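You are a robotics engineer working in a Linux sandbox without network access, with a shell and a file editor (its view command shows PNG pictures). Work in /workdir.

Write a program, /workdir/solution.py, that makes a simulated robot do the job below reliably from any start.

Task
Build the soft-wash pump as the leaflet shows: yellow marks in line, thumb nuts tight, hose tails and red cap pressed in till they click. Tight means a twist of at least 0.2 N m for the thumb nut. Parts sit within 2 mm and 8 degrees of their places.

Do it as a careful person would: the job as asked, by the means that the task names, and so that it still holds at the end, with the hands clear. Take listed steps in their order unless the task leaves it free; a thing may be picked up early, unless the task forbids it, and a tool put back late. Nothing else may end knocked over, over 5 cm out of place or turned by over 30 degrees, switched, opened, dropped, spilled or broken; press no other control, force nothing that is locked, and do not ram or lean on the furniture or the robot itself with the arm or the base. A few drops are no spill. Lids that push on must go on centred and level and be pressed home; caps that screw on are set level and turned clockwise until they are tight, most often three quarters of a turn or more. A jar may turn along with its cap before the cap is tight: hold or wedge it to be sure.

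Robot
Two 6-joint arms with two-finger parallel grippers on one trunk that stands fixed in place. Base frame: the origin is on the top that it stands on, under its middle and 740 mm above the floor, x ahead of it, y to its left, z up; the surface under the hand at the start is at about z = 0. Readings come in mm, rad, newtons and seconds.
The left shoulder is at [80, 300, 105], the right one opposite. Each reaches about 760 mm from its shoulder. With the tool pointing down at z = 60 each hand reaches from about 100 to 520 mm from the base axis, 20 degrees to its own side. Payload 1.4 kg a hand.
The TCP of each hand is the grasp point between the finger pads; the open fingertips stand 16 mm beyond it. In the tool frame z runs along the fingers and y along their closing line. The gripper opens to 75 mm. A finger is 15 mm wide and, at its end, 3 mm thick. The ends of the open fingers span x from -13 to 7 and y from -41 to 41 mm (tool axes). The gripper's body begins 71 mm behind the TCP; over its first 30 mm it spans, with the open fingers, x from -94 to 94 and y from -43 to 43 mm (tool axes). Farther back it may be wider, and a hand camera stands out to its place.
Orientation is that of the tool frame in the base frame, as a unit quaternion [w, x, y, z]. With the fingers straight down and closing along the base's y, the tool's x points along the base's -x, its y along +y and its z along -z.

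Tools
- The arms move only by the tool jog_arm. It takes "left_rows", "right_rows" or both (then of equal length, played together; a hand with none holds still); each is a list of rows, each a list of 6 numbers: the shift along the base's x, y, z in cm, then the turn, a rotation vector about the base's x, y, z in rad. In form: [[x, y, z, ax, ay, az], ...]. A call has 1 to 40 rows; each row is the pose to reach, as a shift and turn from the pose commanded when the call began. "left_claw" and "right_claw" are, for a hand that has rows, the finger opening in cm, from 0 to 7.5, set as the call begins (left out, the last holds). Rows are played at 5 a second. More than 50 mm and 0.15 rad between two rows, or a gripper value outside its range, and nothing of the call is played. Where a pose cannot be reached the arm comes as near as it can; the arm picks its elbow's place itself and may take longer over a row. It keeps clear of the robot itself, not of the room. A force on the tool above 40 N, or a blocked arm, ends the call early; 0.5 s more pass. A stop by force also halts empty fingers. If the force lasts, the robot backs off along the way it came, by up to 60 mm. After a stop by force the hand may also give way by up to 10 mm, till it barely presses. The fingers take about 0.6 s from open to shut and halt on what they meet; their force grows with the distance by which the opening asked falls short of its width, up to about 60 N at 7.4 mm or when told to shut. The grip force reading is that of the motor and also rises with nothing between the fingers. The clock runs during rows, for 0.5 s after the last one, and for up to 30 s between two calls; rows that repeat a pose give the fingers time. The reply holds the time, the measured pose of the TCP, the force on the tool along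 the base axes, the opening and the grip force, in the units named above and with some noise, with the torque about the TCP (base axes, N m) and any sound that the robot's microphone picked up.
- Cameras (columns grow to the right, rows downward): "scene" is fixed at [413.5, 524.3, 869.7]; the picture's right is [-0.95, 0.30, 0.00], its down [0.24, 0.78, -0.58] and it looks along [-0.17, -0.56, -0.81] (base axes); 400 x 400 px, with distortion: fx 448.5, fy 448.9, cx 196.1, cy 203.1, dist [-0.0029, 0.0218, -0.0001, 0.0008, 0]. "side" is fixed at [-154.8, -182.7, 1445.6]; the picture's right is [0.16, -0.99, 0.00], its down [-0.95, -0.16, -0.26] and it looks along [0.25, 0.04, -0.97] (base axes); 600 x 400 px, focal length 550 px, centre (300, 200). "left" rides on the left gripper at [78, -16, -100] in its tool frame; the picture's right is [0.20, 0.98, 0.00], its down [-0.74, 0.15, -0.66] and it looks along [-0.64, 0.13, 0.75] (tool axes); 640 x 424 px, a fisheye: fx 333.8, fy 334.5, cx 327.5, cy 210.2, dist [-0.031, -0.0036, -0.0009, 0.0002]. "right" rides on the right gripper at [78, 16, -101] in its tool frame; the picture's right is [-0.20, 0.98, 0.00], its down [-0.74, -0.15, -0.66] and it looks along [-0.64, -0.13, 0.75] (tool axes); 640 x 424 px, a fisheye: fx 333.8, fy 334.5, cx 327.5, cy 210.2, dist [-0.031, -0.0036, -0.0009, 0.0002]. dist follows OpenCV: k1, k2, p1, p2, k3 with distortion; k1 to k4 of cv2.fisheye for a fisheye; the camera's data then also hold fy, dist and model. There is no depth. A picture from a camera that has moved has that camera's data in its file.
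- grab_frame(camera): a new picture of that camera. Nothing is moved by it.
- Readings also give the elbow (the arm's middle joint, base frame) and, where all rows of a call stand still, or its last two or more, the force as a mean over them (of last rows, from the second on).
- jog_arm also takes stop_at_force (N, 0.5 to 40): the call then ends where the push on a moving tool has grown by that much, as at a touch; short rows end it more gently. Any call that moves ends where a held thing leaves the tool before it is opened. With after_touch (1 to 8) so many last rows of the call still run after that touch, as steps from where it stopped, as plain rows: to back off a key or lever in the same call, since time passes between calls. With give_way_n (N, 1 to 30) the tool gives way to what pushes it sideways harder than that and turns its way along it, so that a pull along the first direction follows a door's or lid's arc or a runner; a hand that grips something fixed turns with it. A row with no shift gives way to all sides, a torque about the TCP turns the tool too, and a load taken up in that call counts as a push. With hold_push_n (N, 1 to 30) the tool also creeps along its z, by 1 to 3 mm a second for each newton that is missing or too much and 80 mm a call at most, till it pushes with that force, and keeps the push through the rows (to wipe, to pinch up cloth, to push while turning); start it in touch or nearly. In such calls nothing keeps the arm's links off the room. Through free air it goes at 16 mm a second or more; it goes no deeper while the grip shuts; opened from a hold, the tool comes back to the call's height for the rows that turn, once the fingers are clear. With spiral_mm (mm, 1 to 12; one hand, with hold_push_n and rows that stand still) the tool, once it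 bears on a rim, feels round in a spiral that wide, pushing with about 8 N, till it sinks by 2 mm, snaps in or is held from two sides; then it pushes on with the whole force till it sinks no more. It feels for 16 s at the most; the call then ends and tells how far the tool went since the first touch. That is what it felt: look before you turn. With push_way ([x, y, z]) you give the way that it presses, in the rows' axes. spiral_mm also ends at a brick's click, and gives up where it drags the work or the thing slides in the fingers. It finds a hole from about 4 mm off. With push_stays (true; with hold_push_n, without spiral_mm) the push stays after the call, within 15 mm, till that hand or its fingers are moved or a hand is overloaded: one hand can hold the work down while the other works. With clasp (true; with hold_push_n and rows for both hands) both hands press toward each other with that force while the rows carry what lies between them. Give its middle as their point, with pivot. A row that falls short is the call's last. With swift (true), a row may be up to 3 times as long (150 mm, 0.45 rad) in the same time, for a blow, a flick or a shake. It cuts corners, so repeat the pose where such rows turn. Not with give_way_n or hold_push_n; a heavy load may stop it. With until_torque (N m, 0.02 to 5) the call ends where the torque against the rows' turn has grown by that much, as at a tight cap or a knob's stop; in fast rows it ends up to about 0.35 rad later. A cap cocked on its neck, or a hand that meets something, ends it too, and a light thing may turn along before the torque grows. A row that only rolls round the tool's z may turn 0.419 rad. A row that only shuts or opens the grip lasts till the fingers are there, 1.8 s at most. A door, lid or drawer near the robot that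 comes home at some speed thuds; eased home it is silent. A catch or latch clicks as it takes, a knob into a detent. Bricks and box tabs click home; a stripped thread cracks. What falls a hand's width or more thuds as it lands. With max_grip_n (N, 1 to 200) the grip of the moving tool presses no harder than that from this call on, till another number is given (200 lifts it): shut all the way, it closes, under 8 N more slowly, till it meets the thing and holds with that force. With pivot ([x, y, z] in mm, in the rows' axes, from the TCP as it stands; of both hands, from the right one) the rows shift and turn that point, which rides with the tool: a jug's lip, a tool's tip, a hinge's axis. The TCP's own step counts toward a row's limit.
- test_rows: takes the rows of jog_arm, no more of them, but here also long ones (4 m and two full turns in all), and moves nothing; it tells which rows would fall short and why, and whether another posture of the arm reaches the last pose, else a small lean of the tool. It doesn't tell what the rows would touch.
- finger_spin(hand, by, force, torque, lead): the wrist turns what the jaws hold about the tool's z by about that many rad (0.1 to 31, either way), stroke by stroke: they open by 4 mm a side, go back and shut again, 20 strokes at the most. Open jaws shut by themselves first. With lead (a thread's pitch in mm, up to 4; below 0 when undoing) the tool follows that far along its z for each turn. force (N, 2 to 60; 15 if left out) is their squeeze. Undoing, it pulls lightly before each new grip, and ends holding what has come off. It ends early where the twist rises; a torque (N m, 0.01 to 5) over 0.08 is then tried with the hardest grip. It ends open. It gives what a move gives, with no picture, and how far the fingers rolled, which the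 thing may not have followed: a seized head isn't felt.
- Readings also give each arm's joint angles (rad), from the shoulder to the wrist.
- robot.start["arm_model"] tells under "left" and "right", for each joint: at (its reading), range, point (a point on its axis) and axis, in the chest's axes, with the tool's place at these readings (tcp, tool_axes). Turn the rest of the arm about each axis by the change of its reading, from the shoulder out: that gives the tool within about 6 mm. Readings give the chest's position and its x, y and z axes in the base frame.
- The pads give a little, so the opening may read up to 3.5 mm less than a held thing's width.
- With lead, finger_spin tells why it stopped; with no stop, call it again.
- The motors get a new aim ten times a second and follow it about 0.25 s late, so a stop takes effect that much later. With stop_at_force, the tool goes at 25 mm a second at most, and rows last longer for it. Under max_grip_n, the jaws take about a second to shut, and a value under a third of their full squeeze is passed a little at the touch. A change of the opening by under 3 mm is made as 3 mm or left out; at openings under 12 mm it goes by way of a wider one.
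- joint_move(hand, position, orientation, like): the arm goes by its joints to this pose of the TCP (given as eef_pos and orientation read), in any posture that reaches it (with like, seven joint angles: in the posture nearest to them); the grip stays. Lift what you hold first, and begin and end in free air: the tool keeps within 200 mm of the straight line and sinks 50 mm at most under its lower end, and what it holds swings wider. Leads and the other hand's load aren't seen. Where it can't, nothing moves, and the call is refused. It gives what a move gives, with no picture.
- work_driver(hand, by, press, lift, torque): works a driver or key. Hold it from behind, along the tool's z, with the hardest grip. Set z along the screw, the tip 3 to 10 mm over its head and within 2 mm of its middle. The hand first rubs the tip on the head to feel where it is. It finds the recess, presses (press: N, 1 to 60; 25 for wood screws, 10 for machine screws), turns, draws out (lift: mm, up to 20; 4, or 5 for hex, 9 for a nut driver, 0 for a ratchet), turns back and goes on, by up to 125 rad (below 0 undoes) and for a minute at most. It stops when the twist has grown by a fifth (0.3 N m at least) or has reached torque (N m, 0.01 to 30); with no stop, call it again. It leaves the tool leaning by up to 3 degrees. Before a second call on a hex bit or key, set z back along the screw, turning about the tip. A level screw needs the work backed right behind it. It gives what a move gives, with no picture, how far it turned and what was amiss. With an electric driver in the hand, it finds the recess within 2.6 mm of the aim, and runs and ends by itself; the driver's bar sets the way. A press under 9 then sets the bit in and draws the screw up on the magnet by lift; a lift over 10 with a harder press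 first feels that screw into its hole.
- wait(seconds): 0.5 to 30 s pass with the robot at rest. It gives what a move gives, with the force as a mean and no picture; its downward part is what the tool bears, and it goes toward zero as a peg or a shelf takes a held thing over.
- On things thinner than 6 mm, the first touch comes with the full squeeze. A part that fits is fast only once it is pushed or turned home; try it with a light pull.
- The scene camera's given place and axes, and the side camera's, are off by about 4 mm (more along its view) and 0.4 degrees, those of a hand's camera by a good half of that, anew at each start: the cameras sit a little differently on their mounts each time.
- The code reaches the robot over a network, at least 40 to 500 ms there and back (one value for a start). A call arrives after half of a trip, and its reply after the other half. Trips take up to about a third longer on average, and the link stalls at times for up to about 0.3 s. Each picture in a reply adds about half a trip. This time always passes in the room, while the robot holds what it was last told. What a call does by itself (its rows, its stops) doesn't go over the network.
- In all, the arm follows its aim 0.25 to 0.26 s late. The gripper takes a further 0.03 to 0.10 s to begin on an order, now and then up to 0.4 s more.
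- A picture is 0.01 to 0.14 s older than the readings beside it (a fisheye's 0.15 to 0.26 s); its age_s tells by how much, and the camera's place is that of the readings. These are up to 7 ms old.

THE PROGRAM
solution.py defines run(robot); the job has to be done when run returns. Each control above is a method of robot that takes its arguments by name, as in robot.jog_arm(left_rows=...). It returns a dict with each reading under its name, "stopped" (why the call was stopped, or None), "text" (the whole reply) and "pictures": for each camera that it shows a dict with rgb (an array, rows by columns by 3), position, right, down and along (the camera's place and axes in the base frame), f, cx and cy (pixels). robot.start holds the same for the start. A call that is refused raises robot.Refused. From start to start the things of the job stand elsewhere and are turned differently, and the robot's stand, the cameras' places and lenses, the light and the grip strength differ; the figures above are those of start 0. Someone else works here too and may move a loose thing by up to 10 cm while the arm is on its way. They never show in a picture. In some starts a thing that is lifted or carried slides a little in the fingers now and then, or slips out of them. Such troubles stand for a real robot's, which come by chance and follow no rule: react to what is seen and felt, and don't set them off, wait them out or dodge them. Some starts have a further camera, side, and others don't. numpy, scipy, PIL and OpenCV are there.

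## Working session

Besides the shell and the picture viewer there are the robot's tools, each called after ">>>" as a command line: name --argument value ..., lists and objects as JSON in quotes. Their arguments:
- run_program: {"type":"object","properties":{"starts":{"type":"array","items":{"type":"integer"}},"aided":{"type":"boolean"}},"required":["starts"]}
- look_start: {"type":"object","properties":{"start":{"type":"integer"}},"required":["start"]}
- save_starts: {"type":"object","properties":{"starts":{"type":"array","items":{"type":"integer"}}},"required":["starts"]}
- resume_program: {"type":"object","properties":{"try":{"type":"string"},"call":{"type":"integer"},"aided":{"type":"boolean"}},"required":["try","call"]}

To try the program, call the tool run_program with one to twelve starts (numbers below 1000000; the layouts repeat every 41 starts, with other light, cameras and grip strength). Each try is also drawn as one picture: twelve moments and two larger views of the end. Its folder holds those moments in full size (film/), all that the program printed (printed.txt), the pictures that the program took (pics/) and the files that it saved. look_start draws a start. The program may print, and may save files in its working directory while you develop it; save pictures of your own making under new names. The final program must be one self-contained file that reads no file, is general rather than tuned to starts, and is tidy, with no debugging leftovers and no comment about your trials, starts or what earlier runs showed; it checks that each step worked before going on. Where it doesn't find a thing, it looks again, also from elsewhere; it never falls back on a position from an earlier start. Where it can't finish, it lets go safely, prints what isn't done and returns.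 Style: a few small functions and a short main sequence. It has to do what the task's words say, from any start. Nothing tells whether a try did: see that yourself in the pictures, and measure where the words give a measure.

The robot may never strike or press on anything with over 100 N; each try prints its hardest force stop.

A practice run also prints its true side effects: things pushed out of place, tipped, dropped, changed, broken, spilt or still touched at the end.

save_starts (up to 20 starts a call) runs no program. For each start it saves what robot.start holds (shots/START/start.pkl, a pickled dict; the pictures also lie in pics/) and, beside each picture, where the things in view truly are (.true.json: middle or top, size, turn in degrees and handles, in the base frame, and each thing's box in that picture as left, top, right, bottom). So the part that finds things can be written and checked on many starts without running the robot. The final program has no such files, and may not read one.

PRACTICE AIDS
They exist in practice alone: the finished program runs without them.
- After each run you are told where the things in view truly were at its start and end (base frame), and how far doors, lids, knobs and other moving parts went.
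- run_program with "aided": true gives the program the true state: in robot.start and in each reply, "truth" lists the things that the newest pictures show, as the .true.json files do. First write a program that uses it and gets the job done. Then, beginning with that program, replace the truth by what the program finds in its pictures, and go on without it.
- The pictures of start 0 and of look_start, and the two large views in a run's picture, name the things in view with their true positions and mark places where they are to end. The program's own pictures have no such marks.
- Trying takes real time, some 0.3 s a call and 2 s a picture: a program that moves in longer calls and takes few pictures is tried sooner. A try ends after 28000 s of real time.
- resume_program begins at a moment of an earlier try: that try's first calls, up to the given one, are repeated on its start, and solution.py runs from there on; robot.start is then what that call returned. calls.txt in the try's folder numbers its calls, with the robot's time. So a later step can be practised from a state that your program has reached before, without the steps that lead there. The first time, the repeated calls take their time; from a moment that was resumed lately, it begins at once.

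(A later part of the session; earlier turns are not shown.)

```bash
cd /workdir && cat src/n_seating.py src/o_nuts.py src/p_pressing.py src/z_main.py aid.py dbg.py
```

```text
# ---------------------------------------------------------------- seating a part

def sight_pump(scene, shot):
    """The pose of the pump in a picture from close by."""
    arm = shot.arm
    others = [(arm.held.shape, arm.tool() @ arm.held.frame)] if arm.held else []
    start = search_edges(shot, scene.built, scene.motor.frame, 12, others)[0]
    fit = fit_edges([shot], scene.built, start, [3, 3, 3, 0.012, 0.012, 0.012], (5, 4, 3, 2, 2), others, scene.motor.frame)
    note(shot, 'pump', between(scene.motor.frame, fit.frame) * DEG, fit, draw=[(scene.built, fit.frame, others)])
    return fit


def sight_seat(scene, shot, seat, touching=False):
    """The tool pose that seats the held part, by a picture of the pump, and how high the part is over its seat.

    The part's distance from the camera is known least, and a touch on the rim of its guide corrects that.
    """
    arm, fit = shot.arm, sight_pump(scene, shot)
    part = arm.tool() @ arm.held.frame
    if fit.share > 0.55 and not touching:
        scene.motor.sightings.append(Sighting(shot, fit))
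    target = fit.frame @ seat.frame
    offset = inv(target) @ part
    note(shot, 'OFFSET', seat.kind, offset[:3, 3] - UP * seat.lead, rotvec(offset[:3, :3]) * 57.3, arm.force)
    if touching and abs(offset[2, 3] - seat.lead) < 8:
        ray = unit(part[:3, 3] - shot.frame[:3, 3])
        doubt = (40 / HOLDS[seat.kind].width) ** 2 * ray * ray[2] + 0.1 * UP
        slide = doubt * (seat.lead - offset[2, 3]) / (doubt[2] + 0.1)
        note(None, 'touch', slide)
        arm.held.frame = inv(arm.tool()) @ shifted(part, slide)
    yaw = heading(aligned(offset, UP)[:3, 0])
    yaw = np.round(yaw / THIRD) * THIRD if seat.kind in PLATES else yaw
    return target @ standing((0, 0, 0), yaw) @ inv(arm.held.frame), offset[2, 3]


def peck(arm, rim, spots, depth):
    """Dabs the part onto the rim of its guide, each time a little elsewhere; tells whether it sank that deep."""
    for aside in spots:
        heights = (2, 3, 3, 3, 2.5, 2, 1, 0, -1.5, -3, -4.5, -6, -6, -6)
        path = arm.solve(np.array([shifted(rim, aside + UP * height) for height in heights]))
        arm.play([*(path + arm.tremor(np.r_[0, 0.018, 0.015, 0.012, [0.009] * 10])), path[-1]])
        miss = arm.tool()[:3, 3] - rim[:3, 3]
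        note(None, 'peck', miss, aside, arm.force)
        if miss[2] < -depth:
            return True
    return False


def sink(arm, tool, beyond=5.0):
    """Lowers the tool by short steps to beyond the pose, for as long as it follows."""
    for _ in range(12):
        height = arm.tool()[2, 3] - tool[2, 3]
        arm.glide(shifted(tool, UP * max(height - 12, -beyond)), 3)
        if height - 12 < -beyond or arm.tool()[2, 3] - tool[2, 3] > height - 2:
            return


def insert(scene, arm, seat):
    """Brings the held part over its seat and lowers it into or onto its guide."""
    rise = rise_over(seat)
    tool = best_tool(scene, arm, release_frames(scene, seat), rise)
    shot = look_from(scene, arm, arm.solve(shifted(tool, UP * rise)))
    refit_held(scene, shot)
    tool = sight_seat(scene, shot, seat)[0]
    arm.glide(shifted(tool, UP * (seat.lead + 5)))
    arm.settle()
    shot = look(scene, arm)
    tool = sight_seat(scene, shot, seat)[0]
    checkpoint(scene, 'hover%d' % len(scene.built))
    back = unit((shot.frame[:3, 3] - tool[:3, 3]) * (1, 1, 0))
    across = np.cross(UP, back)
    if seat.lead < 5:
        peck(arm, shifted(tool, UP * seat.lead), [3 * across], 0)
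        tool = sight_seat(scene, look(scene, arm), seat, touching=True)[0]
    spots = iter([(0.7 + 0.6 * np.sqrt(k) * np.cos(2.4 * k)) * back + 0.35 * np.sqrt(k) * np.sin(2.4 * k) * across for k in range(40)])
    for tries in (1, 3, 5, 7, 9):
        if peck(arm, shifted(tool, UP * seat.lead), itertools.islice(spots, tries), min(2.5, 0.55 * seat.lead)):
            sink(arm, tool)
            if sight_seat(scene, look(scene, arm), seat)[1] < min(seat.slide + 4, 0.45 * seat.lead):
                return
        tool = sight_seat(scene, look(scene, arm), seat, touching=True)[0]
    raise Trouble(f"the {seat.kind} did not go in")


def height_in_shot(scene, shot, seat):
    """How high the part last built stands over its seat, or None if the shot does not show it there."""
    pump, body = sight_pump(scene, shot).frame, [(SHAPES[seat.kind], ALONE)]
    others = [(shape, pump @ at) for shape, at in scene.built[:-1]]
    fits = [fit_edges([shot], body, shifted(pump @ seat.frame, UP * height), [0.4, 0.4, 3, 0.02, 0.02, 0.02], (3, 2, 2), others)
            for height in (0, 3, 6, 10)]
    fit = max(fits, key=lambda fit: fit.share * (fit.count > 25))
    note(shot, 'SEATED', seat.kind, *['%.1f/%.2f' % ((inv(pump @ seat.frame) @ fit.frame)[2, 3], fit.share) for fit in fits], fit.count, draw=[(body, fit.frame, others)])
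    return (inv(pump @ seat.frame) @ fit.frame)[2, 3] if fit.share > 0.55 and fit.count > 25 else None


def height_over_seat(scene, arm, seat):
    """The same, from where the hand is and then from elsewhere."""
    height = height_in_shot(scene, look(scene, arm), seat)
    for _ in range(3):
        if height is None:
            postures = view_postures(scene, arm, apply(scene.motor.frame @ seat.frame, UP * 10), (150, 220), (0.6, 1.1))
            if len(postures):
                height = height_in_shot(scene, look_from(scene, arm, postures[0]), seat)
    return height


def fetch(scene, seat):
    """Picks up a part for the seat, by way of stops on the mat if its first grasp won't do; gives the arm."""
    for _ in range(5):
        thing = seek(scene, seat.kind)
        seats = release_frames(scene, seat)[:3 if seat.kind in PLATES else 1]
        arm, grasp, stop, cost = plan_move(scene, thing, seats, rise_over(seat))
        note(None, 'PLAN', seat.kind, arm.name, thing.middle, np.arctan2(-grasp[2, 0], -grasp[2, 2]), stop and stop.rest[:3, 3], cost)
        pick(scene, arm, thing, grasp)
        if stop is None:
            return arm
        put_down(scene, arm, stop)
    raise Trouble(f"the {seat.kind} could not be gripped the right way up")


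def mount(scene, seat):
    arm = fetch(scene, seat)
    for each in scene.arms:
        each.clicks = 0
    insert(scene, arm, seat)
    let_go(scene, arm, rise_over(seat) + 5)
    scene.built.append((SHAPES[seat.kind], seat.frame))
    height = height_over_seat(scene, arm, seat)
    if height is None or height > 2 + (seat.slide if seat.kind in ("nut", "cap", "tail") else 0):
        note(None, 'NOT SEATED', height)
        print("not seated", seat.kind, height)
    calibrate(scene)


# ---------------------------------------------------------------- screwing the nuts down

NUT_PITCH, NUT_TRAVEL = 1.0, 6.0


def clockwise_run(costs):
    """The sides, in clockwise order, of the longest run on which the hand is well free."""
    free = np.r_[False, np.tile(costs[::-1] < 3, 2), False]
    runs = np.flatnonzero(np.diff(free)).reshape(-1, 2)
    first, end = max(runs, key=np.diff, default=(0, 0))
    return (SIDES - 1 - np.arange(first, min(end, first + SIDES))) % SIDES


def plan_strokes(scene, nut):
    """The arm, and the grasps through which it turns the nut farthest in one stroke."""
    grasps, hold_costs = grasps_of("nut")
    costs = grasp_costs(scene, "nut", nut, [PICK_SLACK] * 2, 25, scene.bodies())
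    options = [(arm, grasps[style], clockwise_run(cost), hold_costs[style])
               for arm, styles in zip(scene.arms, costs) for style, cost in enumerate(styles)]
    arm, sides, run, _ = max(options, key=lambda option: len(option[2]) - 1.5 * option[3])
    if len(run) < 4:
        raise Trouble("the hands have no room to turn the nut")
    return arm, sides[run]


def stroke(arm, nut, grasps):
    """Grips the nut, turns it clockwise, opens and swings back; gives the twist at the end of the turn."""
    path = arm.solve(nut @ grasps)
    path = np.vstack([path[0]] + [arm.stretch(a, b) for a, b in zip(path[:-1:2], path[2::2])])
    turned_all = arm.play([path[0]] * 4 + [*path, path[-1], path[-1]], **{arm.name + "_claw": 0})
    twist, gap = arm.reply[arm.name + "_moment"][2], arm.gap
    note(None, 'stroke', len(path), twist, gap, arm.force)
    arm.play([arm.aim] * 4 + [*path[::-1], path[0]], **{arm.name + "_claw": (HOLDS["nut"].width + PICK_SLACK) / 10})
    if not turned_all or abs(gap - HOLDS["nut"].width) > 4:
        raise Trouble("the fingers did not turn the nut")
    return twist


def tighten(scene, seat):
    """Screws down the nut that stands on its stud, till it resists so much that the fingers slide on it."""
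    arm, grasps = plan_strokes(scene, scene.motor.frame @ shifted(seat.frame, -UP * NUT_TRAVEL))
    grasps = grasps[:(len(grasps) - 1) // 2 * 2 + 1]
    note(None, 'strokes', arm.name, len(grasps), np.arctan2(-grasps[0][2, 0], -grasps[0][2, 2]), grasps[0][:3, 3])
    take_turn(scene, arm, HOLDS["nut"].width + PICK_SLACK)
    shot = look_from(scene, arm, arm.solve(shifted(scene.motor.frame @ seat.frame @ grasps[0], UP * 25)))
    nut = sight_pump(scene, shot).frame @ seat.frame
    arm.glide(nut @ grasps[0])
    arm.settle()
    twists, sinking = [], NUT_PITCH * (len(grasps) - 1) / SIDES
    while len(twists) < 5 or min(twists[-2:]) < np.median(twists) + 0.18:
        if len(twists) * sinking > 1.6 * NUT_TRAVEL:
            raise Trouble("the nut did not get tight")
        twists.append(stroke(arm, shifted(nut, -UP * min(NUT_TRAVEL, len(twists) * sinking)), grasps))
    arm.glide(shifted(arm.tool(arm.aim), UP * 30))
    scene.built[-1] = (SHAPES["nut"], shifted(seat.frame, -UP * NUT_TRAVEL))
    note(look(scene, arm), 'done', 'nut', draw=[(scene.built, scene.motor.frame, [])])


# ---------------------------------------------------------------- pressing the cap and the hose tails home

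# The height of the face that the fingertips bear on, and the width of what they hold above it.
Ledge = namedtuple("Ledge", "height width")
LEDGES = {"cap": Ledge(24.0, 0.0), "tail": Ledge(22.0, 11.4)}
HARDEST_PUSH = 34.0


def plan_press(scene, kind, frame):
    """The arm, and its tool's pose in the part's axes, that bear down on the part with the least strain."""
    ledge, point = LEDGES[kind], frame[:3, 3] + UP * LEDGES[kind].height
    turns = [rot((0, -pitch, 0)) @ TOOL_DOWN for pitch in np.arange(-0.8, 0.85, 0.1)]
    tips = [min((turn @ (x, 0, FINGER[0, 0]) for x in (FINGER[0, 1], FINGER_EDGE)), key=lambda tip: tip[2]) for turn in turns]
    poses = (AROUND @ np.array([pose(turn, UP * (ledge.height + 2) - tip) for turn, tip in zip(turns, tips)])[:, None])
    options = []
    for arm in scene.arms:
        costs = strain(scene, arm, frame @ poses, [ledge.width + 10] * 2, 25, scene.bodies())
        for at, cost in zip(poses[costs < NEVER], costs[costs < NEVER]):
            angles = arm.solve(frame @ at)
            bend = arm.bend(angles, apply(inv(frame @ at), point), -UP * HARDEST_PUSH)
            if arm.chain.room(angles + bend) > 0:
                options.append((cost + 20 * np.linalg.norm(bend), arm, at))
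    if not options:
        raise Trouble(f"the hands have no room to press the {kind}")
    note(None, 'press plan', min(options, key=lambda option: option[0])[0], len(options))
    return min(options, key=lambda option: option[0])[1:]


def bear_down(arm, tool, point):
    """Pushes straight down at a point of the tool, harder and harder till there is a click; then eases off."""
    for force in np.linspace(4, HARDEST_PUSH, 11):
        sunk = tool[2, 3] - arm.tool()[2, 3]
        angles = arm.solve(shifted(tool, -UP * sunk))
        aim = angles + arm.bend(angles, point, -UP * force)
        if arm.clicks or sunk > 12 or not arm.play([*arm.stretch(arm.aim, aim), *(aim + arm.tremor([0.006] * 3)), aim, aim]):
            break
        note(None, 'press', force, between(tool, arm.tool()) * DEG, arm.force, arm.gap)
    arm.play([*arm.stretch(arm.aim, arm.angles, 0.5), arm.angles])


def press_home(scene, seat):
    """Presses the part that stands in its seat till it clicks."""
    if any(arm.clicks for arm in scene.arms):
        return
    ledge, start = LEDGES[seat.kind], shifted(seat.frame, UP * seat.slide)
    arm, at = plan_press(scene, seat.kind, scene.motor.frame @ start)
    note(None, 'PRESS', arm.name, np.arctan2(-at[2, 0], -at[2, 2]))
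    take_turn(scene, arm, ledge.width + 10)
    shot = look_from(scene, arm, arm.solve(shifted(scene.motor.frame @ start @ at, UP * 25)))
    tool = sight_pump(scene, shot).frame @ start @ at
    arm.glide(shifted(tool, 4 * UP), 4)
    arm.settle(0.012, 8)
    tool = sight_pump(scene, look(scene, arm)).frame @ start @ at
    arm.reach(tool)
    arm.grip(0)
    bear_down(arm, tool, apply(inv(at), UP * ledge.height))
    arm.grip(ledge.width + 10)
    arm.glide(shifted(tool, UP * 25))
    height = height_over_seat(scene, arm, seat)
    if not arm.clicks:
        raise Trouble(f"the {seat.kind} did not click")


# ---------------------------------------------------------------- the job

def prepare(scene):
    """Finds the motor, learns the arms' errors by it, and finds the parts."""
    find_motor(scene)
    for arm in scene.arms:
        learn_errors(scene, arm)
    for _ in range(2):
        if missing(scene):
            look_over_bench(scene)


def free_hands(scene):
    """Lifts both hands clear and puts down what they hold."""
    for arm in scene.arms:
        if arm.held is not None:
            arm.glide(shifted(arm.tool(), UP * 20))
            set_aside(scene, arm)
        arm.sweep(lifted(scene, arm, arm.aim))


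def persist(scene, step, seat, tries):
    """Does a step, and begins it anew with free hands for as long as it fails."""
    for _ in range(tries):
        try:
            return step(scene, seat)
        except (Trouble, scene.robot.Refused) as trouble:
            note(None, 'TROUBLE', trouble)
            print(f"Trying again: {trouble}")
            free_hands(scene)
    raise Trouble(f"the {seat.kind} failed too often")


def build(scene):
    for seat in STEPS[scene.done:]:
        persist(scene, mount, seat, 10)
        if seat.kind == "nut":
            persist(scene, tighten, seat, 3)
        elif seat.kind in LEDGES:
            persist(scene, press_home, seat, 3)
        scene.done += 1
        checkpoint(scene, scene.done)


def run(robot):
    scene = restore(robot, SAVED) if SAVED else Scene(robot)
    try:
        if not SAVED: prepare(scene); checkpoint(scene, 0)
        build(scene)
        print("The pump is built.")
    except (Trouble, robot.Refused) as trouble:
        print(f"Stopped, as {trouble}. Not done:", ", ".join(seat.kind for seat in STEPS[scene.done:]))
    if scene.motor is not None:
        with contextlib.suppress(Trouble, robot.Refused):
            free_hands(scene)
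            for arm in scene.arms:
                park(scene, arm)


NAME={'cam bearing':'bearing','diaphragm piston':'piston','inlet valve':'inlet','outlet valve':'outlet','thumb nut':'nut','hose tail':'tail','drive housing':'housing','diaphragm plate':'diaphragm','valve plate':'plate','pump cover':'cover'}
def thing_of(t):
    k = NAME.get(t['name']) or ('cap' if 'cap' in t['name'] else None)
    if k is None: return None
    yaw = t['yaw'] + (90 if k in PLATES else 180 if k == 'nut' else 0)
    th = Thing(k, SHAPES[k].resting(np.radians(t['tilt']), np.radians(yaw), np.array(t['centre']) * (1, 1, 0)))
    th.frame[2, 3] += t['centre'][2] - th.middle[2] if abs(t['centre'][2] - th.middle[2]) > 2.5 else 0
    return th


import pickle as _pk, traceback as _tb, io as _io, os as _os, base64 as _b64, zlib as _zl
np.set_printoptions(suppress=True, linewidth=200, precision=1)
LOG, MOVES, DEG, NOTES = [], [], np.array([1, 1, 1, 57.3, 57.3, 57.3]), []
_shot = Arm.shot
def _s(self):
    s = _shot(self)
    s.n = len(LOG)
    LOG.append(dict(h=self.name, angles=s.angles, gap=self.gap, frame=s.frame, errors=self.errors.copy(), t=self.reply['time_s'], masked=np.packbits(s.masked), draw=[], text=[], truth=TRUTH[0]))
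    return s
Arm.shot = _s
CALLS = [0]
def note(shot, *items, draw=()):
    def f(x):
        if isinstance(x, Fit): return 'sh %.2f/%d' % (x.share, x.count)
        if isinstance(x, float): return '%.2f' % x
        return str(x)
    text = ' '.join(map(f, items))
    NOTES.append('c%d ' % CALLS[0] + ('#%d ' % shot.n if shot is not None else '') + text)
    if shot is not None:
        LOG[shot.n]['text'].append(text); LOG[shot.n]['others'] = getattr(shot, 'others', None)
        for bodies, frame, others in draw:
            view = shot.close_up() if len(bodies) == 1 and bodies[0][0] is not SHAPES['motor'] else shot
            LOG[shot.n]['draw'].append(view.outline([(s, frame @ a) for s, a in bodies], others)[1].astype(np.float32))
            LOG[shot.n].setdefault('fits', []).append(([(next(k for k in SHAPES if SHAPES[k] is s), a) for s, a in bodies], frame))
class _Proxy:
    def __init__(s, r): s.r = r; s.start = r.start; s.Refused = r.Refused
    def __getattr__(s, name):
        fn = getattr(s.r, name)
        def call(**o):
            rep = fn(**o); CALLS[0] += 1
            if 'truth' in rep: TRUTH[0] = rep['truth']
            if name in ('grab_frame', 'test_rows'): return rep
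            for l in rep['text'].split('\n'):
                if l and not (l.startswith(('left_', 'right_', 'time_s', 'chest', 'head pan')) or 'joints allow' in l): note(None, '  !', l[:300])
            return rep
        return call
TRUTH = [None]
_play = Arm.play
def _p(self, path, **o):
    a0, q0 = self.aim, self.angles
    r = _play(self, path, **o)
    MOVES.append(dict(c=CALLS[0], h=self.name, aim0=a0, q0=q0, path=np.array(path), q=self.angles, o=o, force=self.force, moment=self.reply[self.name + '_moment'], gap=self.gap))
    return r
Arm.play = _p
class _P(_pk.Pickler):
    def persistent_id(s, o):
        if isinstance(o, _Proxy): return 'robot'
        if isinstance(o, type) and globals().get(o.__name__) is o and o.__module__ == Arm.__module__: return 'class ' + o.__name__
        if isinstance(o, Shape):
            for k in SHAPES:
                if SHAPES[k] is o: return 'shape ' + k
        if isinstance(o, Shot): return 'none'
        if isinstance(o, dict) and 'pictures' in o: return 'reply'
def checkpoint(scene, name):
    b = _io.BytesIO(); _P(b).dump((CALLS[0], scene)); open('cp_%s.pkl' % name, 'wb').write(b.getvalue()); note(None, 'CHECKPOINT', name)
def restore(robot, data):
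    class U(_pk.Unpickler):
        def persistent_load(s, i): return robot if i == 'robot' else robot.start if i == 'reply' else None if i == 'none' else globals()[i[6:]] if i[0] == 'c' else SHAPES[i[6:]]
    CALLS[0], scene = U(_io.BytesIO(data)).load()
    for t in scene.loose: t.close_ups = []
    return scene
_run = run
def run(robot):
    try:
        _run(_Proxy(robot))
    except Exception:
        note(None, _tb.format_exc()); print(_tb.format_exc()[-600:])
    open('notes.txt', 'w').write('\n'.join(NOTES) + '\n')
    _pk.dump(({k: v for k, v in robot.start.items() if k != 'truth'}, LOG, MOVES), open('log.pkl', 'wb'))
```

```bash
cd /workdir && for r in runs/034_start1{24,27,28,30,31,32,33,34}; do echo $r; grep -E "strokes|stroke " $r/notes.txt | awk '/strokes/{printf "\n  %s n%s p%s: ", $3,$4,$5; next}{printf "%s ", $4}' | head -8 | cut -c1-260; echo; done; grep -m3 -n "other arm" runs/034_start125/notes.txt | cut -c1-420; grep -m4 -n "joint 4" runs/034_start129/notes.txt | cut -c1-420
```

```text
runs/034_start124

  right n13 p1.00: 0.04 0.04 
  right n13 p1.00: 0.05 
  right n13 p1.00: 0.05 

runs/034_start127

  left n13 p0.88: 0.04 0.08 0.09 0.09 0.06 0.04 0.12 0.05 0.07 0.10 0.06 0.07 0.01 0.05 0.07 0.06 0.06 0.07 0.32 0.32 
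  left n11 p0.75: 0.04 0.05 0.06 0.05 0.00 0.07 0.02 0.06 0.01 0.04 0.07 0.04 0.06 0.11 0.04 0.06 0.11 0.03 0.08 0.06 0.05 0.14 0.36 0.42 
  left n13 p0.88: 0.01 0.07 0.03 0.04 0.06 0.04 0.02 0.00 0.02 0.04 0.04 0.08 0.03 0.06 0.01 0.00 -0.01 -0.01 0.22 0.18 0.25 0.28 

runs/034_start128

  left n13 p0.88: 0.11 0.06 0.10 0.05 0.04 0.10 0.05 0.08 0.10 0.07 0.09 0.00 0.10 0.08 0.08 0.09 0.06 0.10 0.13 0.28 0.29 
  left n13 p1.00: 0.02 0.03 0.02 0.05 0.02 0.06 0.07 0.05 0.04 0.03 -0.01 0.08 0.06 0.01 0.02 0.06 0.02 0.04 0.13 0.22 0.14 0.20 0.22 0.16 0.26 0.19 0.23 0.20 0.21 
  left n13 p1.00: 0.29 0.30 0.28 0.26 0.27 0.27 0.24 0.20 0.24 0.20 0.17 0.17 0.15 0.18 0.17 0.10 0.17 0.17 0.18 0.18 0.24 0.23 0.30 0.26 0.20 0.29 0.27 0.27 0.29 
  left n13 p1.00: 0.23 0.20 0.23 0.30 0.29 0.37 0.35 0.34 0.36 0.33 0.39 0.28 0.37 0.37 0.38 0.38 0.37 0.45 0.31 0.33 0.37 0.31 0.35 0.36 0.36 0.38 0.39 0.39 0.36 

runs/034_start130

  left n13 p0.88: 0.06 0.03 0.03 0.11 0.02 0.06 0.06 0.14 0.08 0.09 0.07 0.02 0.09 0.07 0.02 0.05 0.04 0.09 0.19 0.22 0.24 0.32 0.30 
  left n11 p0.62: 0.08 0.01 0.04 0.01 0.05 0.05 0.05 0.05 0.05 0.06 0.04 0.06 0.02 0.00 0.03 0.03 0.05 0.03 0.08 0.05 0.09 0.28 0.32 
  left n13 p0.75: 0.04 0.05 0.12 0.04 0.07 0.03 0.06 0.06 0.01 0.01 0.06 0.06 0.06 0.03 0.05 0.04 0.04 0.03 0.27 0.23 

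runs/034_start131

  left n13 p1.00: 0.03 0.08 
  left n13 p1.00: 0.06 
  left n13 p1.00: 0.02 

runs/034_start132

  left n13 p0.75: 0.03 0.06 0.08 0.08 0.09 0.01 0.06 0.07 0.06 0.02 0.10 0.09 0.09 0.04 0.08 0.07 0.07 0.04 0.19 0.30 0.32 
  left n11 p0.62: 0.06 0.06 0.11 0.11 0.10 0.07 0.09 0.06 0.09 0.07 0.07 0.08 0.07 0.09 0.07 0.05 0.11 0.08 0.10 0.04 0.02 0.17 0.32 0.29 
  left n13 p0.62: 0.08 0.08 0.06 0.03 0.09 0.00 0.01 0.06 0.07 0.06 0.06 0.04 0.03 0.06 0.08 0.03 0.03 0.05 0.28 0.26 

runs/034_start133

  left n13 p0.75: 0.07 0.03 0.10 0.06 -0.01 0.03 0.11 0.07 0.04 0.06 0.06 0.06 0.02 0.02 0.07 0.04 0.04 0.07 0.29 0.28 
  left n11 p0.62: 0.06 0.05 0.06 0.03 0.03 0.06 0.09 0.07 0.11 0.06 0.06 0.06 0.05 0.05 0.05 0.02 0.06 0.06 0.05 0.09 0.05 0.16 0.28 0.30 
  left n13 p0.75: 0.02 
  left n13 p0.75: 0.03 
  left n13 p0.75: 0.05 

runs/034_start134

  left n13 p0.75: 0.04 
  left n13 p0.75: 0.06 
  left n13 p0.75: 0.03 

140:c252   ! left hand out of reach, approached as far as the arm can: row 37 (row 37: the arm would meet the other arm; short by 18.0 mm and 0.087 rad)
141:c253   ! left hand out of reach, approached as far as the arm can: row 11 (row 11: the arm would meet the other arm; short by 14.0 mm and 0.07 rad)
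142:c254   ! left hand out of reach, approached as far as the arm can: row 2 (row 2: the arm would meet the other arm; short by 5.0 mm and 0.017 rad)
485:c665   ! left hand out of reach, approached as far as the arm can: row 3 (row 3: joint 4 at its end (1 is at the shoulder); short by 7.0 mm and 0.052 rad)
486:c666   ! left hand out of reach, approached as far as the arm can: row 2 (row 2: joint 4 at its end (1 is at the shoulder); short by 19.0 mm and 0.07 rad)
492:c667   ! left hand out of reach, approached as far as the arm can: row 1 (row 1: joint 4 at its end (1 is at the shoulder); short by 8.0 mm and 0.035 rad)
493:c668   ! left hand out of reach, approached as far as the arm can: row 1 (row 1: joint 4 at its end (1 is at the shoulder); short by 7.0 mm and 0.035 rad)
```

```bash
cd /workdir && cat dev.py | head -80; cat show.py | head -50; ls runs/034_start123 | head -30; nproc
```

```text
import glob,pickle,json,sys
exec(''.join(open(f).read() for f in sorted(glob.glob('/workdir/src/[a-y]_*.py'))))
np.set_printoptions(suppress=True,linewidth=200,precision=2)
def draw(shot,bodies,others=(),crop=None,sc=2,text='',at=None):
    _,px,_=shot.outline(bodies,others) if bodies else (0,np.zeros((0,2)),0)
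    im=(255*(shot.rgb[:,:,::-1].clip(0,255)/255.)**0.65).astype(np.uint8); im[shot.masked]=im[shot.masked]*0.8+(0,0,40)
    if crop:
        m=at if at is not None else ((px.min(0)+px.max(0))/2 if len(px) else np.array([320,150])); M=np.array([[sc,0,crop/2*sc-sc*m[0]],[0,sc,crop/2*sc-sc*m[1]]]); size=(int(crop*sc),)*2
    else: M=np.array([[sc,0,0],[0,sc,0.]]); size=(int(640*sc),int(424*sc))
    im=cv2.warpAffine(im,M,size,flags=cv2.INTER_CUBIC)
    for u in px@M[:,:2].T+M[:,2]: cv2.circle(im,tuple(np.round(u).astype(int)),0 if sc<1.5 else 1,(255,255,0),-1)
    cv2.putText(im,text,(3,12),0,0.42,(0,255,255),1); return im
def sheet(ims,cols,name='a'):
    ims=list(ims)
    while len(ims)%cols: ims.append(ims[0]*0)
    cv2.imwrite(f'/workdir/v/{name}.png',np.vstack([np.hstack(ims[i:i+cols]) for i in range(0,len(ims),cols)]))

class FakeRobot:
    def __init__(s,st): s.start=st
def load(run):
    d=glob.glob(f'/workdir/runs/{run}')[0]
    st,LOG=pickle.load(open(d+'/log.pkl','rb'))[:2]
    if 'right' not in st['pictures'] or 'left' not in st['pictures']: st=pickle.load(open('/workdir/shots/%s/start.pkl'%d.split('start')[-1],'rb'))
    arms={h:Arm(FakeRobot(st),h) for h in HANDS}
    fs=sorted([f for f in glob.glob(d+'/pics/*.png') if not f.split('/')[-1].startswith('000_') and f.endswith(('left.png','right.png'))],key=lambda f:int(f.split('/')[-1].split('_')[0]))
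    fs=fs[-len(LOG):]
    class L:
        def __len__(s): return len(LOG)
        def __getitem__(s,i):
            e=LOG[i]; pic=dict(st['pictures'][e['h']]); pic['rgb']=cv2.imread(fs[i])[:,:,::-1]
            sh=Shot(pic); a=arms[e['h']]; sh.arm,sh.angles,sh.gap,sh.frame,sh.n,sh.e=a,e['angles'],e['gap'],e['frame'],i,e
            a.errors=e['errors']; sh.masked=np.unpackbits(e['masked']).reshape(424,640)>0; sh.file=fs[i]; return sh
    return arms,L()

import io,time
def checkpoint_of(path):
    st=pickle.load(open(path.rsplit('/',1)[0]+'/log.pkl','rb'))[0]; robot=FakeRobot(st)
    class U(pickle.Unpickler):
        def persistent_load(s,i): return robot if i=='robot' else st if i=='reply' else None if i=='none' else globals()[i[6:]] if i[0]=='c' else SHAPES[i[6:]]
    return U(open(path,'rb')).load()[1]
def note(*a,**k): pass
DEG=np.array([1,1,1,57.3,57.3,57.3])
# show.py RUN n n n ... [-c crop] : pictures with the fitted outlines
from dev import *
a=sys.argv[2:]; crop=0; sc=1.0; cols=3; plain='-p' in a
if plain: a.remove('-p')
for fl in ('-c','-s','-n'):
    if fl in a:
        i=a.index(fl); v=float(a[i+1]); del a[i:i+2]
        if fl=='-c': crop=int(v)
        elif fl=='-s': sc=v
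        else: cols=int(v)
d=glob.glob(f'/workdir/runs/{sys.argv[1]}*')[0]; LOG=pickle.load(open(d+'/log.pkl','rb'))[1]
fs=sorted([f for f in glob.glob(d+'/pics/*.png') if f.endswith(('left.png','right.png'))],key=lambda f:int(f.split('/')[-1].split('_')[0]))[-len(LOG):]
ns=[k for x in a for k in (range(int(x.split('-')[0]),int(x.split('-')[1])+1) if '-' in x else [int(x)])]; ims=[]
for n in ns:
    e=LOG[n]; im=(255*(cv2.imread(fs[n])/255.)**.6).astype(np.uint8)
    m=(e['draw'][0].min(0)+e['draw'][0].max(0))/2 if e['draw'] and len(e['draw'][0]) else np.array([320,180])
    M=np.array([[sc,0,sc*(crop/2-m[0])],[0,sc,sc*(crop/2-m[1])]]) if crop else np.array([[sc,0,0],[0,sc,0.]]); M[:,2]+=(sc-1)/2*0
    im=cv2.warpAffine(im,M,(int(crop*sc),)*2 if crop else (int(640*sc),int(424*sc)),flags=cv2.INTER_CUBIC)
    for px,col in zip([] if plain else e['draw'],[(255,255,0),(255,0,255),(0,255,255)]*3):
        for u in px@M[:,:2].T+M[:,2]: cv2.circle(im,tuple(np.round(u).astype(int)),0 if sc<2 else 1,col,-1)
    cv2.putText(im,f'{n} '+' '.join(t.split()[0] for t in e['text']),(3,12),0,0.42,(0,255,255),1); ims.append(im)
sheet(ims,min(cols,len(ims)))
calls.txt
cp_0.pkl
cp_1.pkl
cp_hover1.pkl
cp_hover2.pkl
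film
film.png
log.pkl
notes.txt
pics
printed.txt
solution.py
2
```

```bash
cd /workdir && grep -n -E "OFFSET (diaphragm|housing|plate|cover)|TROUBLE" runs/034_start126/notes.txt | head -24 | cut -c1-150; echo; grep -n -E "OFFSET (diaphragm)|TROUBLE|PLAN dia" runs/034_start127/notes.txt | head -44 | cut -c1-150
```

```text
78:c164 #47 OFFSET housing [-0.4 -0.9  5. ] [ 0.5 -0.9  0.9] [-1.  -0.4 -2.2]
80:c167 #48 OFFSET housing [-1.2 -0.3 -0.1] [-0.4  0.7 -0.4] [-1.  -1.1 -2.4]
84:c171 #49 OFFSET housing [ -1.4  -0.2 -19. ] [ 0.4 -1.9 -1. ] [0.3 2.5 4.2]
86:c172 #50 OFFSET housing [ -1.5  -0.2 -19. ] [ 0.4 -1.9 -1.1] [0.3 2.5 4.2]
91:c176 #51 OFFSET housing [-1.4  0.4  1.5] [0.7 0.5 0.3] [0.9 2.5 5.1]
99:c182 #52 OFFSET housing [ 0.4 -1.4  3.1] [ 0.8 -1.   0.3] [-1.6 -2.4  0.3]
109:c190 #53 OFFSET housing [ 0.3  1.7 -1. ] [ 0.5 -1.   0.3] [-1.  -0.7  1.3]
121:c200 #54 OFFSET housing [-0.8 -1.3 -0.5] [ 0.3 -0.3  0.3] [0.2 0.3 1.2]
123:c200 TROUBLE the housing did not go in
137:c227 #59 OFFSET housing [-3.2 -1.3  1.8] [  1.4   0.1 119.2] [-1.3  0.7 -2.4]
139:c230 #60 OFFSET housing [-0.5  1.7  5.9] [  0.7  -0.1 120.4] [ 1.8 -1.8 -0.3]
143:c239 #61 OFFSET housing [  0.2   0.3 -69.1] [ -1.1   0.  119.9] [-0.8  0.4 -0.5]
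159:c261 #67 OFFSET diaphragm [ 0.7 -1.7  2.5] [0.7 0.9 0.1] [ 2.9 -1.9  1.8]
161:c264 #68 OFFSET diaphragm [-1.  -0.6  7.5] [-0.2 -0.6 -0.1] [ 0.6 -0.1 -0.2]
165:c270 #69 OFFSET diaphragm [  0.1   0.2 -49.9] [-1.2  0.2  0.3] [-0.2  1.2 -0.1]
234:c347 TROUBLE the piston lies otherwise than was thought
238:c355 TROUBLE the piston is not where it was
245:c375 TROUBLE the piston lies otherwise than was thought
249:c383 TROUBLE the piston is not where it was
288:c445 #114 OFFSET plate [-1.8  3.7  2.9] [0.4 1.  0.8] [-1.4  1.2 -3.4]
290:c448 #115 OFFSET plate [-1.2  1.1  4.6] [-0.4  0.4 -0.4] [ 0.2 -0.7 -2.1]
294:c450 #116 OFFSET plate [-0.2  1.  -1.5] [ 0.1 -0.6 -0.4] [ 2.7 -0.6  1.1]
300:c454 #117 OFFSET plate [-0.6 -1.   2.7] [-0.7 -0.9  0.1] [ 2.3 -1.2  5.8]
306:c463 #118 OFFSET plate [  0.5  -0.7 -46.2] [-0.7 -0.6  0.6] [ 1.6 -1.3  1.8]

92:c175 PLAN diaphragm left [383.9 528.3   7.8] 0.40 None 3.90
104:c193 #54 OFFSET diaphragm [0.1 1.3 6.7] [ 0.   0.2 -0.4] [1.4 0.1 0.4]
106:c196 #55 OFFSET diaphragm [-1.8 -0.8  4.6] [ 0.1  0.2 -0.3] [-0.1 -0.8 -0.6]
110:c198 #56 OFFSET diaphragm [0.6 0.3 1.4] [-0.3 -1.3  0.1] [ 0.4 -0.5  3.9]
116:c202 #57 OFFSET diaphragm [-0.5 -0.4 -0.1] [-0.4 -1.   0.1] [-1.7  1.1  0.5]
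124:c208 #58 OFFSET diaphragm [-1.5 -0.3 -0.2] [-0.5 -1.   0.2] [-1.  -0.9  2.5]
134:c216 #59 OFFSET diaphragm [ 1.2  0.9 -0.2] [-0.3 -1.1  0.2] [-0.4  0.   3.1]
146:c226 #60 OFFSET diaphragm [-1.7 -0.3  0.2] [-0.5 -1.1  0.1] [-1.   0.7  1.6]
148:c226 TROUBLE the diaphragm did not go in
150:c236 PLAN diaphragm left [210.    0.    7.8] 0.40 None 3.94
163:c256 #65 OFFSET diaphragm [0.7 0.6 7.1] [-0.9 -0.  -0.5] [1.3 0.6 1.4]
165:c259 #66 OFFSET diaphragm [-0.5 -1.4  5.5] [0.9 0.1 0.6] [1.3 0.  0.6]
169:c261 #67 OFFSET diaphragm [-0.4 -1.4  1.3] [-0.4 -0.9  0.7] [-1.6  0.2  3.3]
175:c265 #68 OFFSET diaphragm [-1.4 -0.9 -0.4] [-0.3 -0.6 -0.1] [-0.3 -0.7  1.1]
183:c271 #69 OFFSET diaphragm [-0.6 -0.5  0. ] [-0.3 -1.1  0.2] [-0.9 -1.1 -0.7]
193:c279 #70 OFFSET diaphragm [1.8 1.5 0. ] [-0.4 -1.2 -0.2] [-1.7  1.5  1.8]
205:c289 #71 OFFSET diaphragm [-1.4 -1.6 -0.1] [-0.3 -0.7  0.4] [ 2.9 -0.1  1.9]
207:c289 TROUBLE the diaphragm did not go in
209:c299 PLAN diaphragm left [210.    0.    7.8] 0.40 None 3.94
220:c315 #76 OFFSET diaphragm [-2.4  1.6  4.8] [0.3 0.7 0.4] [-0.3 -0.2  0.7]
222:c318 #77 OFFSET diaphragm [ 0.1 -1.1  5.7] [-0.1 -0.2 -0.2] [-1.  -0.9 -2.1]
226:c320 #78 OFFSET diaphragm [0.3 0.3 1.3] [-0.4 -1.2 -0.3] [-1.1  0.4  1.6]
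232:c324 #79 OFFSET diaphragm [ 0.3 -0.5 -0.6] [ 0.2 -1.1  0.7] [ 1.1 -1.7  1.8]
240:c330 #80 OFFSET diaphragm [-0.7  0.1  0.3] [-0.7 -1.  -0.3] [-2.   0.9  1.1]
250:c338 #81 OFFSET diaphragm [ 0.7  1.4 -0.4] [ 0.1 -1.   0.1] [-2.3  1.5 -0.9]
262:c348 #82 OFFSET diaphragm [-1.7 -1.8  0.4] [-0.8 -1.2 -0.8] [ 2.4 -0.8  4.3]
264:c348 TROUBLE the diaphragm did not go in
266:c358 PLAN diaphragm left [210.    0.    7.8] 0.40 None 3.94
277:c374 #87 OFFSET diaphragm [-0.9  1.1  6.3] [-0.   0.1  0.1] [0.9 0.1 0.7]
279:c377 #88 OFFSET diaphragm [ 0.2 -0.6  4.7] [ 0.7 -0.2  0.9] [-1.1  0.5 -1.5]
283:c379 #89 OFFSET diaphragm [ 0.2 -0.8  1.2] [-0.4 -1.  -0.1] [ 2.2 -0.4  4.5]
289:c383 #90 OFFSET diaphragm [-1.2 -0.6 -0.3] [-0.  -0.7  0.3] [ 2.8 -0.7  3.8]
297:c389 #91 OFFSET diaphragm [-2.1  0.3 -0.1] [-0.3 -0.7 -0.6] [ 2.1 -0.4  4.7]
307:c397 #92 OFFSET diaphragm [ 1.1 -0.1 -0.6] [ 0.1 -0.9  0.3] [ 2.3 -0.6  5.1]
319:c407 #93 OFFSET diaphragm [-1.  -1.1  0.3] [-0.2 -1.3 -0.1] [ 3.  -0.2  5.8]
321:c407 TROUBLE the diaphragm did not go in
323:c417 PLAN diaphragm left [210.    0.    7.8] 0.40 None 3.94
335:c435 #98 OFFSET diaphragm [-1.3 -1.7  6.3] [ 0.3  0.1 -0.2] [ 0.3 -1.2  0.4]
337:c438 #99 OFFSET diaphragm [1.3 0.5 4.3] [0.1 0.  0.6] [ 0.2 -0.1 -0.5]
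341:c443 #100 OFFSET diaphragm [ -0.1  -0.1 -19.8] [-0.9 -1.3  0.4] [ 1.6 -0.7  5.9]
343:c444 #101 OFFSET diaphragm [ -0.   -0.2 -19.8] [-0.8 -1.2  0.4] [ 1.6 -0.7  5.9]
347:c452 #102 OFFSET diaphragm [ -0.6   0.2 -49.9] [-0.1 -0.2  0.2] [-0.4 -0.5  1.9]
582:c738 TROUBLE the cover is not where it was
```

```bash
cd /workdir && grep -n -E "OFFSET|TROUBLE|PLAN|touch|held" runs/034_start123/notes.txt | sed -n 7,34p | cut -c1-150; echo; sed -n '/PLAN plate/,$p' runs/034_start129/notes.txt | grep -E "OFFSET|TROUBLE|PLAN|touch|held|peck|!" | head -24 | cut -c1-170
```

```text
62:c138 touch [ 0.8 -1.  -0.7]
65:c142 #42 OFFSET bearing [ 1.6 -1.2 -9.4] [-1.  -0.5 19.9] [-1.6  1.9  0.2]
69:c146 PLAN housing right [126.3 -73.1  10. ] 0.50 None 1.84
77:c162 #47 held [ 0.2 -1.1 -0.3 -0.4 -0.2 -0.2] sh 0.81/305 sh 0.81/305
79:c165 #48 held [-0.   0.   0.  -0.1  0.  -0. ] sh 0.83/305 sh 0.83/305
81:c165 #48 OFFSET housing [-1.7  0.5  3. ] [-1.1  1.5  0.7] [ 0.7  1.5 -0.2]
83:c168 #49 OFFSET housing [-0.1 -0.4  4.9] [ 0.  -0.3 -0.1] [1.2 1.7 0.5]
87:c170 #50 OFFSET housing [ 0.5 -1.   1.6] [ 0.4 -0.9 -0.1] [1.9 2.2 5.1]
88:c170 touch [ 2.5 -0.5 -1.5]
93:c174 #51 OFFSET housing [-0.9 -1.2 -0.1] [ 0.1 -0.2 -0.1] [1.5 2.7 3.5]
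94:c174 touch [-0.2  0.   0.1]
101:c180 #52 OFFSET housing [-1.5 -1.   0.1] [ 0.2 -0.5 -0.1] [0.8 0.8 2.7]
102:c180 touch [ 0.2 -0.  -0.1]
111:c188 #53 OFFSET housing [0.4 0.  0.4] [ 0.5 -0.6 -0.1] [0.7 0.6 2.2]
112:c188 touch [ 0.6 -0.1 -0.4]
123:c198 #54 OFFSET housing [-1.7 -1.4 -0.5] [ 0.1 -0.5 -0.3] [0.6 1.6 3.9]
124:c198 touch [-0.8  0.2  0.5]
125:c198 TROUBLE the housing did not go in
129:c208 PLAN housing right [150. -15.  10.] 0.40 None 1.32
137:c223 #58 held [-1.2  0.5  0.1 -0.2 -0.2 -1. ] sh 0.80/266 sh 0.80/266
139:c226 #59 held [-0.2 -0.1  0.1 -0.1 -0.1 -0.3] sh 0.78/266 sh 0.79/266
141:c226 #59 OFFSET housing [-1.9  1.   3.7] [-0.8  1.2  0.4] [1.8 2.  0.7]
143:c229 #60 OFFSET housing [-1.8 -0.2  6.8] [ 0.1 -0.1 -0. ] [-0.4 -0.7 -1.9]
147:c231 #61 OFFSET housing [-1.  -0.1  2.3] [ 1.  -1.   0.1] [0.2 0.7 2.9]
148:c231 touch [ 3.4  0.1 -2.2]
153:c235 #62 OFFSET housing [-1.5 -1.  -1.4] [ 0.3 -0.4  0.1] [-0.2  0.3  1.1]
154:c235 touch [-2.  -0.   1.3]
161:c241 #63 OFFSET housing [-2.7 -1.4  0.5] [ 0.5 -0.4  0. ] [1.4 1.4 4.3]

c357 PLAN plate left [420.2 252.4  15. ] 0.40 None 5.22
c372 #96 held [-0.2 -0.4 -0.1 -0.2 -0.1  0.1] sh 0.93/306 sh 0.93/306
c375 #97 held [-0.3  0.   0.2 -0.  -0.6  0. ] sh 0.91/306 sh 0.91/306
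c375 #97 OFFSET plate [-1.2  2.9  0. ] [-0.2  1.3  0.2] [ 2. -1.  0.]
c378 #98 OFFSET plate [-0.2  0.3  6.4] [ 0.3 -0.2 -0.5] [-1.9  1.  -3.4]
c379 peck [-0.3  0.2 -5.3] [-0.7  0.2  0. ] [ 1.6 -1.8  0.8]
c384 #99 OFFSET plate [  0.2  -0.6 -38. ] [-0.8 -1.1 -0. ] [ 3.  -2.1  5.8]
c385 #100 OFFSET plate [  0.2  -0.6 -37.9] [-0.8 -1.2 -0. ] [ 3.  -2.1  5.8]
c385 TROUBLE row 1 steps farther than a row can; nothing moved
c395 PLAN plate left [150.  60.  15.] 0.40 None 5.20
c410 #104 held [-0.9 -0.4  0.1 -0.3 -0.2  0. ] sh 0.91/309 sh 0.91/309
c413 #105 held [-0.2 -0.   0.3  0.  -0.4 -0.1] sh 0.90/309 sh 0.90/309
c413 #105 OFFSET plate [-0.6  1.5  0.4] [0.  1.1 1. ] [ 2.4 -2.   0.9]
c416 #106 OFFSET plate [-0.3  2.2  4.5] [-0.1  0.5 -0.4] [-0.3  0.8 -4.2]
c417 peck [-0.6  1.2 -4.4] [-0.6  0.4  0. ] [ 4.8 -4.   3. ]
c423 #107 OFFSET plate [ -0.5   0.  -45.3] [ 0.1 -0.7 -0.1] [ 4.2 -2.4  3.3]
c427 PLAN inlet right [483.6 -23.6   8. ] 0.62 None 4.89
c443 #112 held [ 0.2  0.3  0.2  0.1  0.  -0. ] sh 0.72/46 sh 0.72/46
c446 #113 held [ 0.  -0.   0.   0.1  0.1 -0. ] sh 0.70/46 sh 0.66/47
c446 #113 OFFSET inlet [-0.1  0.5 27. ] [-1.   0.7 20. ] [3.5 3.  1.7]
c449 #114 OFFSET inlet [ 0.4 -0.6  6.3] [ 0.  -0.3 19.9] [0.7 0.9 0.1]
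c450 peck [ 0.4  0.2 -6.4] [-0.5 -0.5  0. ] [-1.9 -2.7 -2.9]
c452 #115 OFFSET inlet [ 0.3  0.8 -6.1] [ 0.5 -0.2 20.3] [ 0.3 -0.3  0.3]
c456 PLAN inlet left [457.6  92.9   8. ] 0.38 None 4.65
```

```bash
cd /workdir && grep -l "spiral_mm" runs/*/solution.py *.py 2>/dev/null | head; grep -l "until_torque" runs/*/solution.py *.py 2>/dev/null | head -5; ls; grep -h -i -E "felt|spiral|sank" runs/0*/notes.txt runs/0*/printed.txt 2>/dev/null | head -12 | cut -c1-300
```

```text
runs/016_start4/solution.py
__pycache__
aid.py
brief.py
c1.pkl
c1.py
c2.py
c3.py
c4.py
cam.py
d1.py
d2.py
d3.py
d3.sh
d4.py
dbg.py
dev.py
e1.py
e2.py
e3.py
ed.py
fake.py
fitg.py
fits.py
g1.py
g2.py
g3.pkl
g3.py
g4.py
g5.py
kin.py
mk.sh
mos.py
nn.sh
p1.py
p2.py
pics
q1.py
q10.py
q11.py
q12.py
q13.py
q2.py
q3.py
q4.py
q5.py
q6.py
q7.py
q8.py
q9.py
rims.py
runs
shots
show.py
solution.py
src
start0
t.py
t2.py
t3.py
truth.py
v
xlib.py
```

```bash
cd /workdir && cat > pk.py <<'E'
# peck statistics by kind: pecks per insertion
import sys,glob,re,collections
st=collections.defaultdict(list)
for d in sorted(glob.glob(f'/workdir/runs/{sys.argv[1]}*')):
    kind=None;n=0
    for l in open(d+'/notes.txt'):
        w=l.split()
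        if len(w)<2: continue
        if w[1]=='PLAN':
            if n: st[kind].append(n)
            kind=w[2];n=0
        if w[1]=='peck': n+=1
    if n: st[kind].append(n)
for k,v in st.items(): print(k,len(v),' '.join(map(str,v)))
E
python3 pk.py 034; sed -n 480,492p runs/034_start129/notes.txt | cut -c1-200; grep -n "c66[3-6] " runs/034_start129/calls.txt | head -3; sed -n 664,668p runs/034_start129/calls.txt | cut -c1-200
```

```text
bearing 13 2 3 2 2 2 10 25 1 1 1 1 10 3
housing 22 25 25 25 25 25 25 25 25 25 25 5 1 25 1 1 1 1 1 1 1 1 1
diaphragm 15 5 1 1 25 25 25 25 3 1 1 1 1 1 1 1
piston 31 1 1 1 1 6 3 1 1 2 1 1 2 1 1 1 1 1 4 1 6 3 9 1 1 1 1 2 1 9 3 1
plate 11 2 7 1 1 1 1 1 1 2 1 1
inlet 30 1 1 1 14 2 3 2 11 1 1 3 1 1 1 1 1 6 2 1 3 1 1 1 1 1 1 4 1 4 4
outlet 10 1 3 3 1 2 17 1 1 1 1
cover 10 2 1 1 1 1 1 1 1 14 1
nut 18 5 3 2 20 3 2 26 2 16 5 18 2 2 2 2 2 7 2
cap 3 2 1 1
tail 6 1 2 2 4 2 1
c662 TROUBLE the nut did not go in
c663 best tool 1000.00
c663 best tool 1000.00
c663 best tool 1.20
c664   ! left hand out of reach, approached as far as the arm can: row 29 (row 29: the arm can't take that pose from this posture; short by 6.0 mm and 0.017 rad)
c665   ! left hand out of reach, approached as far as the arm can: row 3 (row 3: joint 4 at its end (1 is at the shoulder); short by 7.0 mm and 0.052 rad)
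c666   ! left hand out of reach, approached as far as the arm can: row 2 (row 2: joint 4 at its end (1 is at the shoulder); short by 19.0 mm and 0.07 rad)
c666 best tool 1000.00
c666 best tool 1000.00
c666 best tool 1000.00
c666 best tool 1000.00
c666 best tool 3.22
c667   ! left hand out of reach, approached as far as the arm can: row 1 (row 1: joint 4 at its end (1 is at the shoulder); short by 8.0 mm and 0.035 rad)
664 1464.2 s jog_arm
665 1466.7 s jog_arm
666 1468.3 s jog_arm
667 1469.5 s jog_arm
668 1470.9 s jog_arm
```

```bash
cd /workdir && grep -n -B12 -A6 "spiral_mm" runs/016_start4/solution.py | cut -c1-170 | head -50; ls runs/016_start4; grep -i -E "spiral|touch|sunk|sank|felt" runs/016_start4/printed.txt | head -8 | cut -c1-260
```

```text
1-import numpy as np
2-def run(robot):
3-    r = robot.start
4-    print(np.round(r['left_eef_pos'],1))
5-    r = robot.jog_arm(left_rows=[[0,0,-0.5,0,0,0]]*3); print(np.round(r['left_eef_pos'],1), r['left_wrist_force'])
6:    r = robot.jog_arm(left_rows=[[0]*6]*5, hold_push_n=6, spiral_mm=5, push_way=[0,0,-1]); print(r['text'])
7-    robot.grab_frame(camera='left')
8-    r = robot.jog_arm(left_rows=[[0]*6]*3); print(r['text'])
calls.txt
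film
film.png
pics
printed.txt
solution.py
the left tool went since the first touch: [-0.8, -1.9, 3.8]
```

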